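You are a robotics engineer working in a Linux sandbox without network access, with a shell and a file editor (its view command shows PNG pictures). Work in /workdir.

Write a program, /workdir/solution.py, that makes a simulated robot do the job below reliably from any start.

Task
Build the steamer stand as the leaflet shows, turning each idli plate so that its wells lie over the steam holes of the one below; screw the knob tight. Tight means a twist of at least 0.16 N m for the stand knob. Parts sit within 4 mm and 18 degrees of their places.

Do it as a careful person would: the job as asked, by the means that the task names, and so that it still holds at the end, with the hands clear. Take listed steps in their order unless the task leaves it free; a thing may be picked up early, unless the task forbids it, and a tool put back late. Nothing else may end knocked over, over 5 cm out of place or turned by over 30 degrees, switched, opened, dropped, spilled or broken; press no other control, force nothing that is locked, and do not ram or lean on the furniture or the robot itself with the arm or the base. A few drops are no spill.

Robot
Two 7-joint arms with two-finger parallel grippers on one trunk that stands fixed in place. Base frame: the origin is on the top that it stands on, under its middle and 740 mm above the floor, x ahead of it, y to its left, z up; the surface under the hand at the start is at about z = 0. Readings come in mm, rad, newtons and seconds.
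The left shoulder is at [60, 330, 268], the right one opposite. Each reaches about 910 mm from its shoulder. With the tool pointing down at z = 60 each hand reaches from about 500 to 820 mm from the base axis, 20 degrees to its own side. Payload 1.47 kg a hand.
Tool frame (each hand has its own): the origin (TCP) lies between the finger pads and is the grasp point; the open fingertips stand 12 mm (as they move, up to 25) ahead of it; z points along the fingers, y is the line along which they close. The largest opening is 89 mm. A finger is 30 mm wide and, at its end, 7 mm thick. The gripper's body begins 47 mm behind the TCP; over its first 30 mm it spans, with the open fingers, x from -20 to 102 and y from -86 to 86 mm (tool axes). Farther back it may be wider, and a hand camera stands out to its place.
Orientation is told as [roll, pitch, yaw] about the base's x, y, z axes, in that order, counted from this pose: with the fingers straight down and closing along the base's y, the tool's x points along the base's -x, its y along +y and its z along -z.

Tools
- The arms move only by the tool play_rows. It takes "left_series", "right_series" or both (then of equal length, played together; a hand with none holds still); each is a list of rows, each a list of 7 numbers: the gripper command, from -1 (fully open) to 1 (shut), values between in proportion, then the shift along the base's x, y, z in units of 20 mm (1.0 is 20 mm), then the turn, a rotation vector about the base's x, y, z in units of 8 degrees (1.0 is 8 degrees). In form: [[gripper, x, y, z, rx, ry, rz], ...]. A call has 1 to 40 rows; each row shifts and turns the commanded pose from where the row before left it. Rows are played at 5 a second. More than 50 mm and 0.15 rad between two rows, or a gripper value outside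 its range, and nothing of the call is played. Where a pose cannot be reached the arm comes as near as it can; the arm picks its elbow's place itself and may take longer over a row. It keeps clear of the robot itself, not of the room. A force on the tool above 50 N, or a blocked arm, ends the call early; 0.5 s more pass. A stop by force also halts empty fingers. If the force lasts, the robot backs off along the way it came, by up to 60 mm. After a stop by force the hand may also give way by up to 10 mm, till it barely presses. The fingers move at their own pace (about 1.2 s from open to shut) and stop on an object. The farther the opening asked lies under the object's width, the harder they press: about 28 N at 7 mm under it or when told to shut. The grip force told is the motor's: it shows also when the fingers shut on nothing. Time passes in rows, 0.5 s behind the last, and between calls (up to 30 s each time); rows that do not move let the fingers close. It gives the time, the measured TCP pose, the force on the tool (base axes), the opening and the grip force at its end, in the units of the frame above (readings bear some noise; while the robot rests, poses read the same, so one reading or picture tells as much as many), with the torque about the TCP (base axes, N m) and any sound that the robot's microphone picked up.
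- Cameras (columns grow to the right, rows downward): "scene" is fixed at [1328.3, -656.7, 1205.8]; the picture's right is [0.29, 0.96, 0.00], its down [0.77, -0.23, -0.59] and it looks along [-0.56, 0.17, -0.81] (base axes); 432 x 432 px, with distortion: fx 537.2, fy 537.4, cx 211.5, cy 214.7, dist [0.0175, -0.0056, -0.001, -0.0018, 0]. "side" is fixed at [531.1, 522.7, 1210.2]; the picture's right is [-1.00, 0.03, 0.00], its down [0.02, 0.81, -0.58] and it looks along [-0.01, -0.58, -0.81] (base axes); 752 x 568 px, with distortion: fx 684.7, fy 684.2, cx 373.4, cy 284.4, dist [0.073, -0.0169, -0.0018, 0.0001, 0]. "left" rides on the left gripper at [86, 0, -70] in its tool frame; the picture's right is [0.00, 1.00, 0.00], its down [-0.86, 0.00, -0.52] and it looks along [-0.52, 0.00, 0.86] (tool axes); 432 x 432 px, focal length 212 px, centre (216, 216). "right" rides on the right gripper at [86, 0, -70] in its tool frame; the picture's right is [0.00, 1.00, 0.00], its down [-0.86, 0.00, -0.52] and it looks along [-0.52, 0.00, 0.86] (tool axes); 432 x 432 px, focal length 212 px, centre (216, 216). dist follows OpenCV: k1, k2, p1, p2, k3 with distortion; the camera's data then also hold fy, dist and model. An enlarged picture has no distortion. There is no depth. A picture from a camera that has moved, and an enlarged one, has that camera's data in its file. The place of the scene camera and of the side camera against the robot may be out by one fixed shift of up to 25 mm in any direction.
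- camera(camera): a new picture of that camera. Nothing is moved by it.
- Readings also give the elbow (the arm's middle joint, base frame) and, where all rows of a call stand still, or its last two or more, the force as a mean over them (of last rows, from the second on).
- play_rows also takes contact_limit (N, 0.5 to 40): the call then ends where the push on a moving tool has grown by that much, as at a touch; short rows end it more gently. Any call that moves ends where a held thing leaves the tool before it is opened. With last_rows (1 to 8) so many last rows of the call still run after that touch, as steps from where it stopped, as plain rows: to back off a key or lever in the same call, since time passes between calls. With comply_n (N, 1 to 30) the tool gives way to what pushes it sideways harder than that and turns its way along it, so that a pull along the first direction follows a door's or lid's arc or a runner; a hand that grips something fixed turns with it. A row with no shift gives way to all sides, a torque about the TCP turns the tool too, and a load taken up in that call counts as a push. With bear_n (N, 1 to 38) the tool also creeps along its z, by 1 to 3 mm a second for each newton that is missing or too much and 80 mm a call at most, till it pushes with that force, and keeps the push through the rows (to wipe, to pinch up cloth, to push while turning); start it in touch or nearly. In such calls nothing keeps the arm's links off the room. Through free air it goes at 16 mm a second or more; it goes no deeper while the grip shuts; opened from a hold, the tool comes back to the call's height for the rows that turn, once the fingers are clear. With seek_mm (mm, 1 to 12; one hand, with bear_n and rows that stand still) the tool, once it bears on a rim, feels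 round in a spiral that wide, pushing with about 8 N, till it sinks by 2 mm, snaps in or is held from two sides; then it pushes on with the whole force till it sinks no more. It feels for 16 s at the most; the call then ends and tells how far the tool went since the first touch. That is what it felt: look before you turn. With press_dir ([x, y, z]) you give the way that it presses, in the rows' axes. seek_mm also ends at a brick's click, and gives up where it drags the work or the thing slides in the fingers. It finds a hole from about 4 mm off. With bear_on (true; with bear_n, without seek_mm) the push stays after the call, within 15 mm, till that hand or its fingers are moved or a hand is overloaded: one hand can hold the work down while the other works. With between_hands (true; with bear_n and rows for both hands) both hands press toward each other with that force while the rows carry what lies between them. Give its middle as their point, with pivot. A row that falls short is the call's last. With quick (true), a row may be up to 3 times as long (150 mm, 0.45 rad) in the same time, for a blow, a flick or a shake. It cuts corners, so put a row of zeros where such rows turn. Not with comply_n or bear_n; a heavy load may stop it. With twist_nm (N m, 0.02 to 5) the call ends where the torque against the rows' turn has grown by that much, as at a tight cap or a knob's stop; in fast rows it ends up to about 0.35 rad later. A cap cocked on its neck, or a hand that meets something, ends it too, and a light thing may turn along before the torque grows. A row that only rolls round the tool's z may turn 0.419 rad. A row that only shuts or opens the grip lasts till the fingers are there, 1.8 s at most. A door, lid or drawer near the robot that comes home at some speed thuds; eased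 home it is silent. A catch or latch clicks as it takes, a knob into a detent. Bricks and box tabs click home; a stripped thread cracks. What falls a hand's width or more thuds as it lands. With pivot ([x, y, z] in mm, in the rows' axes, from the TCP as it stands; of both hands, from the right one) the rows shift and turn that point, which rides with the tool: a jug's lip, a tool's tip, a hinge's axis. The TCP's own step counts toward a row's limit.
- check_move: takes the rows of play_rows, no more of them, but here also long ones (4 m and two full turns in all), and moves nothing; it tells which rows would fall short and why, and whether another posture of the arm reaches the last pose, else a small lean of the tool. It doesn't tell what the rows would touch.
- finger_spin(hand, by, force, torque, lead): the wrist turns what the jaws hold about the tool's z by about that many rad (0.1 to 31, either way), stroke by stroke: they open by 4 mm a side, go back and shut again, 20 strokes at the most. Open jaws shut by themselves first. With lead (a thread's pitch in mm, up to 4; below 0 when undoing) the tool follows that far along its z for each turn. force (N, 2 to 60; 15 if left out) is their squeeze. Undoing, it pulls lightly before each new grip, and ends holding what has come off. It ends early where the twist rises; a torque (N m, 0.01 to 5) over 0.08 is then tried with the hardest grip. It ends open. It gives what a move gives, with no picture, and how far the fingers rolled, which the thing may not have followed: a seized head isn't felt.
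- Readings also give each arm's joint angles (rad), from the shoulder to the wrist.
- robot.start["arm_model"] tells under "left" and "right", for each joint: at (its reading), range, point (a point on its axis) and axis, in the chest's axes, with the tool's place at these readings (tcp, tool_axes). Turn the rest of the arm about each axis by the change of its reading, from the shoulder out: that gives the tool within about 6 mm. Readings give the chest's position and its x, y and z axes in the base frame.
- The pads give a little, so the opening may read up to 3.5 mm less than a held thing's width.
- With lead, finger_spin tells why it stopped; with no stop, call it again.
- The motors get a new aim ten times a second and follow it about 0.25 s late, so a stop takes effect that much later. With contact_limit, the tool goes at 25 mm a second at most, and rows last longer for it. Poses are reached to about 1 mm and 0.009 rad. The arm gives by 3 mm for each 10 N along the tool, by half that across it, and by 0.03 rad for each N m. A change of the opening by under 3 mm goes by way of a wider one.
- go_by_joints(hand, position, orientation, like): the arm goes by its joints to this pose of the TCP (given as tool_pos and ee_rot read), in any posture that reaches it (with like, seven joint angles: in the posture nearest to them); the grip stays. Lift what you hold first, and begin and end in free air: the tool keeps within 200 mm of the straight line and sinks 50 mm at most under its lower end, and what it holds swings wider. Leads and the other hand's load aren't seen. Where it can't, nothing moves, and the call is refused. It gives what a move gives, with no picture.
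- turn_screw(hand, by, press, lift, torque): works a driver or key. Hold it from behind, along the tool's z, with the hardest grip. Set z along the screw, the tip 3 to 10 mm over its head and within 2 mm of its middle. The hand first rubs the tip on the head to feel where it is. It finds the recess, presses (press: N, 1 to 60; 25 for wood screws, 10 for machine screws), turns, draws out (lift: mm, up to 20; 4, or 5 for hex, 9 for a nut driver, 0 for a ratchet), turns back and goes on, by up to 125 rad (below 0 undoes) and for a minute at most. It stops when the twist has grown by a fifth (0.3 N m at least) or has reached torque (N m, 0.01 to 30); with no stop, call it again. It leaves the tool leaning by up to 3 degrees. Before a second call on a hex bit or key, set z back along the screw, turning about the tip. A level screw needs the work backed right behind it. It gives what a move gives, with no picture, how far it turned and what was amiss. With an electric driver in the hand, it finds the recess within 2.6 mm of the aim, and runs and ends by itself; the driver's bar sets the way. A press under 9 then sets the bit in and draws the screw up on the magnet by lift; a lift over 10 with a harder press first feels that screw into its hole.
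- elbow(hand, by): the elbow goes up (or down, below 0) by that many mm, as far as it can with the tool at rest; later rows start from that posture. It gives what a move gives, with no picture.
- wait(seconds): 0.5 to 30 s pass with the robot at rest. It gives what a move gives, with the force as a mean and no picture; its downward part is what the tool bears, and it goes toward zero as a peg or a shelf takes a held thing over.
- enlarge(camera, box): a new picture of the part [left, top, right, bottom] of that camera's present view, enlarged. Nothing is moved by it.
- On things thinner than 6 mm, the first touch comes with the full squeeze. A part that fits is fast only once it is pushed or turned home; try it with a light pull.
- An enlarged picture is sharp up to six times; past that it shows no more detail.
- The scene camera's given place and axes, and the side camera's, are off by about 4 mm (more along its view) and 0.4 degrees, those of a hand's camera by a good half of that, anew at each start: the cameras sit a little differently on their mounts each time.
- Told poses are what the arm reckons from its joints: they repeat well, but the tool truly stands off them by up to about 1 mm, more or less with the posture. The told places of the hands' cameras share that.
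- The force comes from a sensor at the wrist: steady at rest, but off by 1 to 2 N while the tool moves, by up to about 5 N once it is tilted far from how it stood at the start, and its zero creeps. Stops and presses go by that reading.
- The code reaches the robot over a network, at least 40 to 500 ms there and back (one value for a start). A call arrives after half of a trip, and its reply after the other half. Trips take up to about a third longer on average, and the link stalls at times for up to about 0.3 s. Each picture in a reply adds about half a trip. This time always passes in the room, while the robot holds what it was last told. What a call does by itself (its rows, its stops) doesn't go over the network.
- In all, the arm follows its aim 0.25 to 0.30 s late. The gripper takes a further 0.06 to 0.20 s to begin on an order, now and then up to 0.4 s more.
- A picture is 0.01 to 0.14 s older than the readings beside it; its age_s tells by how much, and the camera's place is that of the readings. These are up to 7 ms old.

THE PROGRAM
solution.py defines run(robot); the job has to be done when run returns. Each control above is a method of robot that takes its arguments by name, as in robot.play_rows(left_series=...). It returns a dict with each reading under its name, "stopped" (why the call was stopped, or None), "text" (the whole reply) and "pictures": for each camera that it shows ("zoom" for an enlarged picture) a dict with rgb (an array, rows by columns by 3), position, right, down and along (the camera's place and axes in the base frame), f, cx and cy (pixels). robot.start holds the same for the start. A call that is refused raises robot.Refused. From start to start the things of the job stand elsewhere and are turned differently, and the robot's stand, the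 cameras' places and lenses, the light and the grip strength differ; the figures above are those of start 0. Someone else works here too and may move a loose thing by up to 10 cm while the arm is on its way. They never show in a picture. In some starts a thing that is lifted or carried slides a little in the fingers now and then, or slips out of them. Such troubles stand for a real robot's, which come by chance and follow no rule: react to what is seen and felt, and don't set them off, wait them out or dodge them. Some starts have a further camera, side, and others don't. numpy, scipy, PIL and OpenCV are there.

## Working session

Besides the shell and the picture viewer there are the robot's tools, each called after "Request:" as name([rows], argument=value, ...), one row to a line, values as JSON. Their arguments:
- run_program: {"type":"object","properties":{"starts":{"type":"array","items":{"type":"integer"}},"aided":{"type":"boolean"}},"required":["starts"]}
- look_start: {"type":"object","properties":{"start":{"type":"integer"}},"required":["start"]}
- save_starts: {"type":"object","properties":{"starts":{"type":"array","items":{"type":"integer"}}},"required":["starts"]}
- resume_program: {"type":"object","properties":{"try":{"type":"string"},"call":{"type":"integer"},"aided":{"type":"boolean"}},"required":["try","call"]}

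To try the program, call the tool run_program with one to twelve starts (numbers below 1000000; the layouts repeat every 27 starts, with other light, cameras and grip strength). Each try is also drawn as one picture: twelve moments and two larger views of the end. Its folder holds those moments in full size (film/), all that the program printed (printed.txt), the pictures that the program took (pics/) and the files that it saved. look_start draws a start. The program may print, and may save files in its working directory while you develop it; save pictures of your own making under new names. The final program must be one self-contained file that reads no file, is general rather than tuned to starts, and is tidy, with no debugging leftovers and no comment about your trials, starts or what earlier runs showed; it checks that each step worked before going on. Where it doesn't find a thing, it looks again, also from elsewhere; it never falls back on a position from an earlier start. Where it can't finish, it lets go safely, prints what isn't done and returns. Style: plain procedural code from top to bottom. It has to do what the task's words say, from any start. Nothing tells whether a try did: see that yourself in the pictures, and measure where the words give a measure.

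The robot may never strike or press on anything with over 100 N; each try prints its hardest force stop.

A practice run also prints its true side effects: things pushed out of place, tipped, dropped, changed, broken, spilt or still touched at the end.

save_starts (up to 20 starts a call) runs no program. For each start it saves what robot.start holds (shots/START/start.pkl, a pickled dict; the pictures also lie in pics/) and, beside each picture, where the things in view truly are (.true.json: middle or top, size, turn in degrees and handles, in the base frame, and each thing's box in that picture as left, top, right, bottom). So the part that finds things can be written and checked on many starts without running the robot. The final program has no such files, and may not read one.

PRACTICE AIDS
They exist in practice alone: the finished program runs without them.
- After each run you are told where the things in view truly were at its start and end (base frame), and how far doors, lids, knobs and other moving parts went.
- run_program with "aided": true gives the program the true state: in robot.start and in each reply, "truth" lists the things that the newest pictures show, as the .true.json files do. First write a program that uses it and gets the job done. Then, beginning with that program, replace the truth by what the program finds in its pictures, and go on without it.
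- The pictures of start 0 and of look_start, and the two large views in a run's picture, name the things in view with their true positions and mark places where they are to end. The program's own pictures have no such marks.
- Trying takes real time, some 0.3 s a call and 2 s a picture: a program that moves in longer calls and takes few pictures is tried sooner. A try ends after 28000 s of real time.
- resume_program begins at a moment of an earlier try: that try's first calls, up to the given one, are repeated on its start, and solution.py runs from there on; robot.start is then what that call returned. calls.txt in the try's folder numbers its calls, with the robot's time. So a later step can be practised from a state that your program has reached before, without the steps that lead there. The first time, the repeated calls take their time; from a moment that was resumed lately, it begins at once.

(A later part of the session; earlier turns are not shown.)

View /workdir/runs/038_start257/film.png

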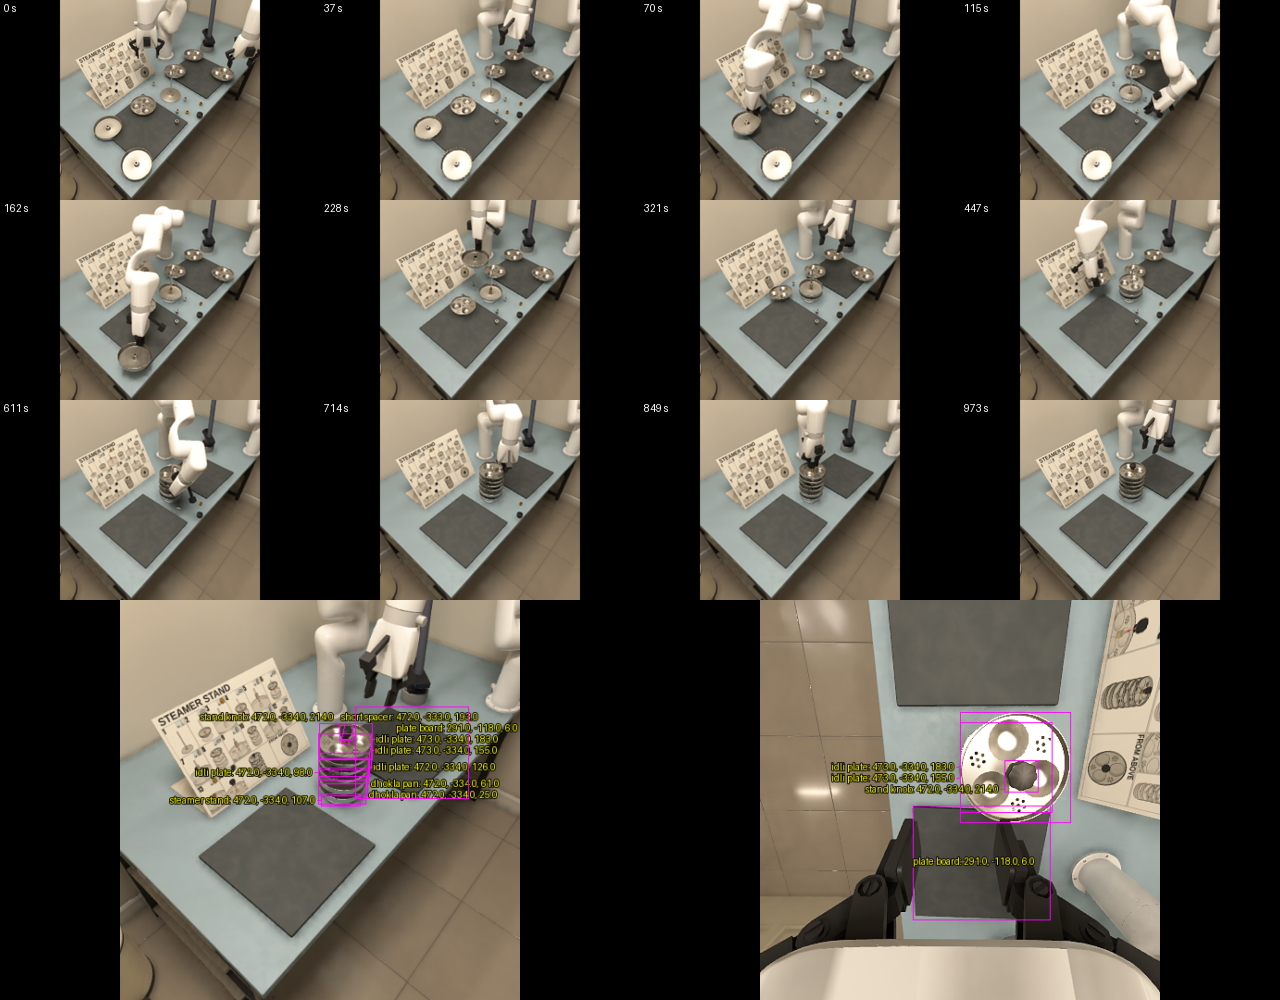

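```bash
cd /workdir; ls runs/038_start257/pics | sed -n '1,12p'; ls runs/038_start257/pics | wc -l; cat dev/t45.py dev/fp.py; for a in "251 350 377" "253 305 329" "257 178 202" "257 290 311" "257 375 394"; do set -- $a; echo "== $1"; sed -n "$2,$3p" runs/038_start$1/calls.txt | awk '{printf "%s:%s(%s) ", $1, substr($4,1,4), $2}'; echo; done
```

```text
000_left.json
000_left.png
000_right.json
000_right.png
000_scene.json
000_scene.png
000_side.json
000_side.png
005_right.json
005_right.png
009_right.json
009_right.png
394
from fp import *
run,start=sys.argv[1],int(sys.argv[2]); job=job0(run,start); ims=[];ls=[]
for n in range(int(sys.argv[3]),int(sys.argv[4])):
    p=pic(run,start,n)
    if p is None: continue
    v=S.view_of(job,p); print(n,'z' if p['zoom'] else 'W',v['pose'][0].round(),v['pose'][1][:,2].round(2),end=' | '); ims.append(p['rgb']);ls.append(n)
sheet(ims,ls,'/tmp/s45.png',6,200)
# helpers for pictures of final-build runs
import sys, json, glob, os, numpy as np, cv2, importlib.util, pickle
from PIL import Image
def load_sol():
    src=''.join(open(f'/workdir/dev/p{i}.py').read() for i in range(5))
    import types; m=types.ModuleType('S'); exec(compile(src,'sol','exec'),m.__dict__); return m
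S=load_sol()
def pic(run,start,n):
    f=glob.glob(f'/workdir/runs/{run}_start{start}/pics/{n:03d}_*.png')
    f=[x for x in f if 'right' in x or 'zoom' in x]
    if not f: return None
    p=json.load(open(f[0][:-4]+'.json')); p={k:(np.array(v,float) if isinstance(v,list) else v) for k,v in p.items()}
    p['rgb']=np.array(Image.open(f[0]).convert('RGB')); p['zoom']='zoom' in f[0]; return p
def job0(run,start,opening=88.7):
    return dict(mount=np.zeros(6),gains=np.ones(3),shoulder=np.array([60,-330,268.]),lens=pic(run,start,0),opening=opening,held=None,boards=[],leaflets=[],stack=[],loose=[],misses=[])
def calls(run,start):
    return [(int(l.split()[0]),float(l.split()[1]),' '.join(l.split()[3:])) for l in open(f'/workdir/runs/{run}_start{start}/calls.txt') if l.strip()]
def sheet(ims,labels,fn,cols=8,size=160):
    rows=(len(ims)+cols-1)//cols; out=np.zeros((rows*size,cols*size,3),np.uint8)
    for i,(im,l) in enumerate(zip(ims,labels)):
        t=cv2.resize(np.uint8(np.clip(im,0,255)),(size,size),interpolation=cv2.INTER_AREA).copy()
        cv2.putText(t,str(l),(2,12),0,0.42,(255,0,0),1)
        out[i//cols*size:(i//cols+1)*size,i%cols*size:(i%cols+1)*size]=t
    Image.fromarray(out).save(fn)
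== 251
350:play(463.5) 351:enla(463.6) 352:enla(463.9) 353:play(465.4) 354:play(467.0) 355:play(469.7) 356:enla(469.8) 357:play(472.7) 358:play(474.9) 359:play(475.9) 360:play(478.0) 361:go_b(479.6) 362:enla(479.7) 363:enla(480.0) 364:play(481.2) 365:go_b(482.9) 366:go_b(484.5) 367:enla(484.7) 368:play(486.7) 369:play(489.1) 370:play(489.9) 371:play(491.4) 372:play(493.1) 373:play(494.9) 374:go_b(496.3) 375:go_b(498.3) 376:came(498.5) 377:enla(498.7) 
== 253
305:play(444.7) 306:play(446.3) 307:play(449.0) 308:enla(449.2) 309:play(451.6) 310:play(453.8) 311:play(454.9) 312:play(456.8) 313:go_b(458.6) 314:go_b(460.5) 315:go_b(462.2) 316:enla(462.4) 317:enla(462.6) 318:play(464.0) 319:go_b(466.5) 320:enla(466.7) 321:play(468.8) 322:play(471.3) 323:play(472.7) 324:play(474.2) 325:play(475.0) 326:play(477.1) 327:go_b(479.6) 328:came(479.8) 329:enla(480.1) 
== 257
178:play(275.0) 179:play(276.8) 180:play(279.5) 181:enla(279.8) 182:play(286.2) 183:play(288.6) 184:play(289.8) 185:play(293.2) 186:go_b(294.7) 187:enla(295.0) 188:enla(295.4) 189:play(298.1) 190:go_b(300.5) 191:go_b(302.7) 192:enla(303.0) 193:play(305.2) 194:play(307.8) 195:play(309.6) 196:play(311.4) 197:play(313.0) 198:play(315.2) 199:go_b(316.7) 200:go_b(320.9) 201:came(321.2) 202:enla(321.7) 
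== 257
290:play(456.7) 291:play(459.5) 292:enla(459.8) 293:play(464.4) 294:play(467.1) 295:play(468.4) 296:play(471.0) 297:go_b(472.9) 298:enla(473.2) 299:enla(473.7) 300:play(476.0) 301:go_b(477.6) 302:enla(477.9) 303:play(480.2) 304:play(482.8) 305:play(484.4) 306:play(486.0) 307:play(487.8) 308:play(490.2) 309:go_b(492.4) 310:came(492.7) 311:enla(493.2) 
== 257
375:play(589.4) 376:play(591.1) 377:play(593.3) 378:go_b(594.8) 379:enla(595.1) 380:enla(595.5) 381:play(597.5) 382:go_b(599.4) 383:go_b(600.9) 384:enla(601.1) 385:play(603.2) 386:play(605.8) 387:play(607.2) 388:play(609.5) 389:play(610.7) 390:play(612.6) 391:play(615.0) 392:go_b(617.9) 393:came(618.2) 394:enla(618.6) 
```

```bash
cd /workdir; cmp solution.py dev/good_038_final.py && echo saved; cat > solution.py <<'EOF'
def run(robot):
    s = robot.start
    print({k: s.get(k) for k in ("clock", "stopped", "right_tool_pos", "right_force", "right_opening", "right_grasp_force")})
    print([l for l in s["text"].split("\n") if "heard" in l or "sound" in l])
EOF
```

```text
saved
```

Request:
resume_program(try="038_start257", call=196)

```text
start 257: the program ran to its end; ended at 312 s after 0 calls; force stops 0; side effects: idli plate0 is still touched; picture: runs/039_start257/film.png
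truly, at the start (base frame, mm): steamer stand middle [472.0, -335.0, 107.0], turned 49.0 degrees; dhokla pan middle [898.0, -533.0, 21.0], turned -48.0 degrees; short spacer middle [559.0, -170.0, 7.0], turned 167.0 degrees; dhokla pan middle [700.0, -677.0, 23.0], turned 169.0 degrees; long spacer middle [383.0, -432.0, 13.0], turned 2.0 degrees; idli plate middle [567.0, -498.0, 24.0], turned 146.0 degrees; long spacer middle [525.0, -255.0, 13.0], turned 77.0 degrees; idli plate middle [281.0, -284.0, 24.0], turned -48.0 degrees; long spacer middle [693.0, -328.0, 25.0], turned 159.0 degrees; idli plate middle [110.0, -128.0, 24.0], turned -1.0 degrees; long spacer middle [612.0, -313.0, 13.0], turned -94.0 degrees; idli plate middle [328.0, 19.0, 24.0], turned 145.0 degrees; short spacer middle [615.0, -259.0, 7.0], turned -93.0 degrees; stand knob middle [646.0, -197.0, 13.0], turned 126.0 degrees; steamer stand leaflet middle [345.0, -630.0, 133.0], turned 135.0 degrees; plate board middle [291.0, -118.0, 6.0], turned 133.0 degrees
truly, at the end (base frame, mm): steamer stand middle [471.0, -335.0, 107.0], turned 49.0 degrees; dhokla pan middle [471.0, -335.0, 61.0], turned -45.0 degrees; short spacer middle [559.0, -170.0, 7.0], turned 167.0 degrees; dhokla pan middle [471.0, -335.0, 25.0], turned 170.0 degrees; long spacer middle [383.0, -432.0, 13.0], turned 2.0 degrees; idli plate middle [567.0, -499.0, 68.0], turned 145.0 degrees; long spacer middle [471.0, -334.0, 85.0], turned 69.0 degrees; idli plate middle [281.0, -284.0, 24.0], turned -48.0 degrees; long spacer middle [693.0, -328.0, 25.0], turned 159.0 degrees; idli plate middle [110.0, -128.0, 24.0], turned -1.0 degrees; long spacer middle [612.0, -313.0, 13.0], turned -94.0 degrees; idli plate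 middle [328.0, 19.0, 24.0], turned 145.0 degrees; short spacer middle [471.0, -334.0, 43.0], turned -85.0 degrees; stand knob middle [646.0, -197.0, 13.0], turned 126.0 degrees; steamer stand leaflet middle [345.0, -630.0, 133.0], turned 135.0 degrees; pan board middle [688.0, -497.0, 6.0], turned 136.0 degrees
{'clock': 311.4, 'stopped': None, 'right_tool_pos': [499.6, -491.8, 97.0], 'right_force': [-0.2, 0.5, -0.9], 'right_opening': 4.1, 'right_grasp_force': 25.8}
[]
```

Request:
resume_program(try="038_start257", call=306)

```text
start 257: the program ran to its end; ended at 486 s after 0 calls; force stops 0; side effects: idli long3 is still touched; picture: runs/040_start257/film.png
truly, at the start (base frame, mm): steamer stand middle [472.0, -335.0, 107.0], turned 49.0 degrees; dhokla pan middle [898.0, -533.0, 21.0], turned -48.0 degrees; short spacer middle [559.0, -170.0, 7.0], turned 167.0 degrees; dhokla pan middle [700.0, -677.0, 23.0], turned 169.0 degrees; long spacer middle [383.0, -432.0, 13.0], turned 2.0 degrees; idli plate middle [567.0, -498.0, 24.0], turned 146.0 degrees; long spacer middle [525.0, -255.0, 13.0], turned 77.0 degrees; idli plate middle [281.0, -284.0, 24.0], turned -48.0 degrees; long spacer middle [693.0, -328.0, 25.0], turned 159.0 degrees; idli plate middle [110.0, -128.0, 24.0], turned -1.0 degrees; long spacer middle [612.0, -313.0, 13.0], turned -94.0 degrees; idli plate middle [328.0, 19.0, 24.0], turned 145.0 degrees; short spacer middle [615.0, -259.0, 7.0], turned -93.0 degrees; stand knob middle [646.0, -197.0, 13.0], turned 126.0 degrees; steamer stand leaflet middle [345.0, -630.0, 133.0], turned 135.0 degrees; plate board middle [291.0, -118.0, 6.0], turned 133.0 degrees
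truly, at the end (base frame, mm): steamer stand middle [471.0, -335.0, 107.0], turned 49.0 degrees; dhokla pan middle [471.0, -335.0, 61.0], turned -45.0 degrees; short spacer middle [559.0, -170.0, 7.0], turned 167.0 degrees; dhokla pan middle [471.0, -335.0, 25.0], turned 170.0 degrees; long spacer middle [471.0, -335.0, 114.0], turned 15.0 degrees; idli plate middle [471.0, -335.0, 126.0], turned -150.0 degrees; long spacer middle [471.0, -334.0, 85.0], turned 69.0 degrees; idli plate middle [281.0, -284.0, 24.0], turned -48.0 degrees; long spacer middle [693.0, -328.0, 25.0], turned 159.0 degrees; idli plate middle [110.0, -128.0, 24.0], turned -1.0 degrees; long spacer middle [613.0, -312.0, 58.0], turned -94.0 degrees; idli plate middle [471.0, -335.0, 98.0], turned 150.0 degrees; stand knob middle [646.0, -197.0, 13.0], turned 126.0 degrees; pan board middle [688.0, -497.0, 6.0], turned 136.0 degrees; plate board middle [291.0, -118.0, 6.0], turned 133.0 degrees; steamer stand leaflet middle [345.0, -630.0, 133.0], turned 135.0 degrees
{'clock': 486.0, 'stopped': None, 'right_tool_pos': [614.6, -314.5, 82.6], 'right_force': [-0.3, 0.5, -0.3], 'right_opening': 18.0, 'right_grasp_force': 27.9}
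[]
```

Request:
resume_program(try="038_start257", call=388)

```text
start 257: the program ran to its end; ended at 612 s after 0 calls; force stops 0; side effects: none; picture: runs/041_start257/film.png
truly, at the start (base frame, mm): steamer stand middle [472.0, -335.0, 107.0], turned 49.0 degrees; dhokla pan middle [898.0, -533.0, 21.0], turned -48.0 degrees; short spacer middle [559.0, -170.0, 7.0], turned 167.0 degrees; dhokla pan middle [700.0, -677.0, 23.0], turned 169.0 degrees; long spacer middle [383.0, -432.0, 13.0], turned 2.0 degrees; idli plate middle [567.0, -498.0, 24.0], turned 146.0 degrees; long spacer middle [525.0, -255.0, 13.0], turned 77.0 degrees; idli plate middle [281.0, -284.0, 24.0], turned -48.0 degrees; long spacer middle [693.0, -328.0, 25.0], turned 159.0 degrees; idli plate middle [110.0, -128.0, 24.0], turned -1.0 degrees; long spacer middle [612.0, -313.0, 13.0], turned -94.0 degrees; idli plate middle [328.0, 19.0, 24.0], turned 145.0 degrees; short spacer middle [615.0, -259.0, 7.0], turned -93.0 degrees; stand knob middle [646.0, -197.0, 13.0], turned 126.0 degrees; steamer stand leaflet middle [345.0, -630.0, 133.0], turned 135.0 degrees; plate board middle [291.0, -118.0, 6.0], turned 133.0 degrees
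truly, at the end (base frame, mm): steamer stand middle [471.0, -335.0, 107.0], turned 49.0 degrees; dhokla pan middle [471.0, -335.0, 61.0], turned -45.0 degrees; short spacer middle [559.0, -170.0, 7.0], turned 167.0 degrees; dhokla pan middle [471.0, -335.0, 25.0], turned 170.0 degrees; idli plate middle [471.0, -335.0, 126.0], turned -150.0 degrees; idli plate middle [281.0, -284.0, 24.0], turned -48.0 degrees; long spacer middle [472.0, -335.0, 142.0], turned 151.0 degrees; idli plate middle [472.0, -335.0, 155.0], turned 30.0 degrees; long spacer middle [509.0, -403.0, 8.0], turned -93.0 degrees; idli plate middle [471.0, -335.0, 98.0], turned 150.0 degrees; stand knob middle [646.0, -197.0, 13.0], turned 126.0 degrees; pan board middle [688.0, -497.0, 6.0], turned 136.0 degrees; steamer stand leaflet middle [345.0, -630.0, 133.0], turned 135.0 degrees; plate board middle [291.0, -118.0, 6.0], turned 133.0 degrees
{'clock': 611.8, 'stopped': None, 'right_tool_pos': [582.5, -335.0, 216.5], 'right_force': [-0.6, 0.3, -0.1], 'right_opening': 0.0, 'right_grasp_force': 22.7}
[]
```

Request:
resume_program(try="038_start253", call=325)

```text
start 253: the program ran to its end; ended at 475 s after 0 calls; force stops 0; side effects: none; picture: runs/042_start253/film.png
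truly, at the start (base frame, mm): steamer stand middle [550.0, -265.0, 107.0], turned 139.0 degrees; dhokla pan middle [863.0, -444.0, 23.0], turned 12.0 degrees; short spacer middle [731.0, -260.0, 19.0], turned -86.0 degrees; dhokla pan middle [727.0, -625.0, 23.0], turned 59.0 degrees; long spacer middle [643.0, -167.0, 13.0], turned 124.0 degrees; idli plate middle [568.0, -486.0, 24.0], turned 135.0 degrees; long spacer middle [533.0, -100.0, 25.0], turned -63.0 degrees; idli plate middle [347.0, -233.0, 24.0], turned 143.0 degrees; long spacer middle [582.0, -159.0, 13.0], turned -91.0 degrees; idli plate middle [227.0, -86.0, 24.0], turned -130.0 degrees; long spacer middle [525.0, 14.0, 8.0], turned 144.0 degrees; idli plate middle [387.0, 33.0, 24.0], turned 139.0 degrees; short spacer middle [490.0, -120.0, 19.0], turned -77.0 degrees; stand knob middle [489.0, -396.0, 13.0], turned -34.0 degrees; steamer stand leaflet middle [335.0, -566.0, 133.0], turned 143.0 degrees; plate board middle [348.0, -86.0, 6.0], turned 135.0 degrees
truly, at the end (base frame, mm): steamer stand middle [550.0, -264.0, 107.0], turned 140.0 degrees; dhokla pan middle [551.0, -264.0, 61.0], turned 13.0 degrees; short spacer middle [731.0, -260.0, 19.0], turned -86.0 degrees; dhokla pan middle [551.0, -265.0, 25.0], turned 60.0 degrees; long spacer middle [551.0, -264.0, 114.0], turned 135.0 degrees; idli plate middle [551.0, -264.0, 98.0], turned 135.0 degrees; long spacer middle [550.0, -264.0, 142.0], turned -60.0 degrees; idli plate middle [347.0, -230.0, 24.0], turned 144.0 degrees; long spacer middle [551.0, -264.0, 85.0], turned -83.0 degrees; idli plate middle [551.0, -265.0, 155.0], turned -104.0 degrees; long spacer middle [550.0, -264.0, 170.0], turned 74.0 degrees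; idli plate middle [550.0, -265.0, 126.0], turned 76.0 degrees; short spacer middle [551.0, -264.0, 43.0], turned -74.0 degrees; stand knob middle [489.0, -396.0, 13.0], turned -34.0 degrees; plate board middle [348.0, -86.0, 6.0], turned 135.0 degrees; steamer stand leaflet middle [335.0, -566.0, 133.0], turned 143.0 degrees
{'clock': 475.0, 'stopped': 'stopped in row 1 (right hand): the held thing left the tool; the commanded pose is now the measured one', 'right_tool_pos': [348.4, -163.9, 99.9], 'right_force': [-0.2, 0.6, 0.7], 'right_opening': 0.0, 'right_grasp_force': 21.0}
[]
```

Request:
resume_program(try="038_start251", call=371)

```text
start 251: the program ran to its end; ended at 491 s after 0 calls; force stops 0; side effects: none; picture: runs/043_start251/film.png
truly, at the start (base frame, mm): steamer stand middle [403.0, -416.0, 107.0], turned -40.0 degrees; dhokla pan middle [842.0, -570.0, 22.0], turned -122.0 degrees; short spacer middle [595.0, -194.0, 7.0], turned -119.0 degrees; dhokla pan middle [651.0, -677.0, 23.0], turned -143.0 degrees; long spacer middle [636.0, -278.0, 8.0], turned 15.0 degrees; idli plate middle [551.0, -510.0, 24.0], turned 147.0 degrees; long spacer middle [494.0, -222.0, 13.0], turned -78.0 degrees; idli plate middle [302.0, -247.0, 24.0], turned -176.0 degrees; long spacer middle [738.0, -305.0, 13.0], turned 42.0 degrees; idli plate middle [185.0, -124.0, 24.0], turned -131.0 degrees; long spacer middle [450.0, -274.0, 13.0], turned -43.0 degrees; idli plate middle [308.0, -7.0, 24.0], turned 159.0 degrees; short spacer middle [458.0, -97.0, 19.0], turned -102.0 degrees; stand knob middle [607.0, -372.0, 25.0], turned 174.0 degrees; steamer stand leaflet middle [304.0, -624.0, 133.0], turned 131.0 degrees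; plate board middle [305.0, -127.0, 6.0], turned 134.0 degrees
truly, at the end (base frame, mm): steamer stand middle [404.0, -416.0, 107.0], turned -40.0 degrees; dhokla pan middle [404.0, -416.0, 61.0], turned -122.0 degrees; short spacer middle [595.0, -194.0, 7.0], turned -119.0 degrees; dhokla pan middle [403.0, -416.0, 25.0], turned -141.0 degrees; long spacer middle [404.0, -416.0, 170.0], turned 89.0 degrees; idli plate middle [404.0, -416.0, 126.0], turned 105.0 degrees; long spacer middle [404.0, -415.0, 114.0], turned -88.0 degrees; idli plate middle [404.0, -416.0, 155.0], turned 165.0 degrees; long spacer middle [404.0, -416.0, 142.0], turned 49.0 degrees; idli plate middle [271.0, -155.0, 24.0], turned -133.0 degrees; long spacer middle [404.0, -415.0, 85.0], turned -50.0 degrees; idli plate middle [404.0, -415.0, 98.0], turned 165.0 degrees; short spacer middle [404.0, -416.0, 43.0], turned -95.0 degrees; stand knob middle [607.0, -372.0, 25.0], turned 174.0 degrees; plate board middle [305.0, -127.0, 6.0], turned 134.0 degrees
{'clock': 491.4, 'stopped': None, 'right_tool_pos': [234.8, -78.3, 82.6], 'right_force': [-0.2, -0.3, 0.2], 'right_opening': 21.6, 'right_grasp_force': 0.1}
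[]
```

```bash
cd /workdir; cp dev/good_038_final.py solution.py; cmp solution.py runs/038_start257/solution.py && echo identical; wc -l solution.py
```

```text
identical
1656 solution.py
```

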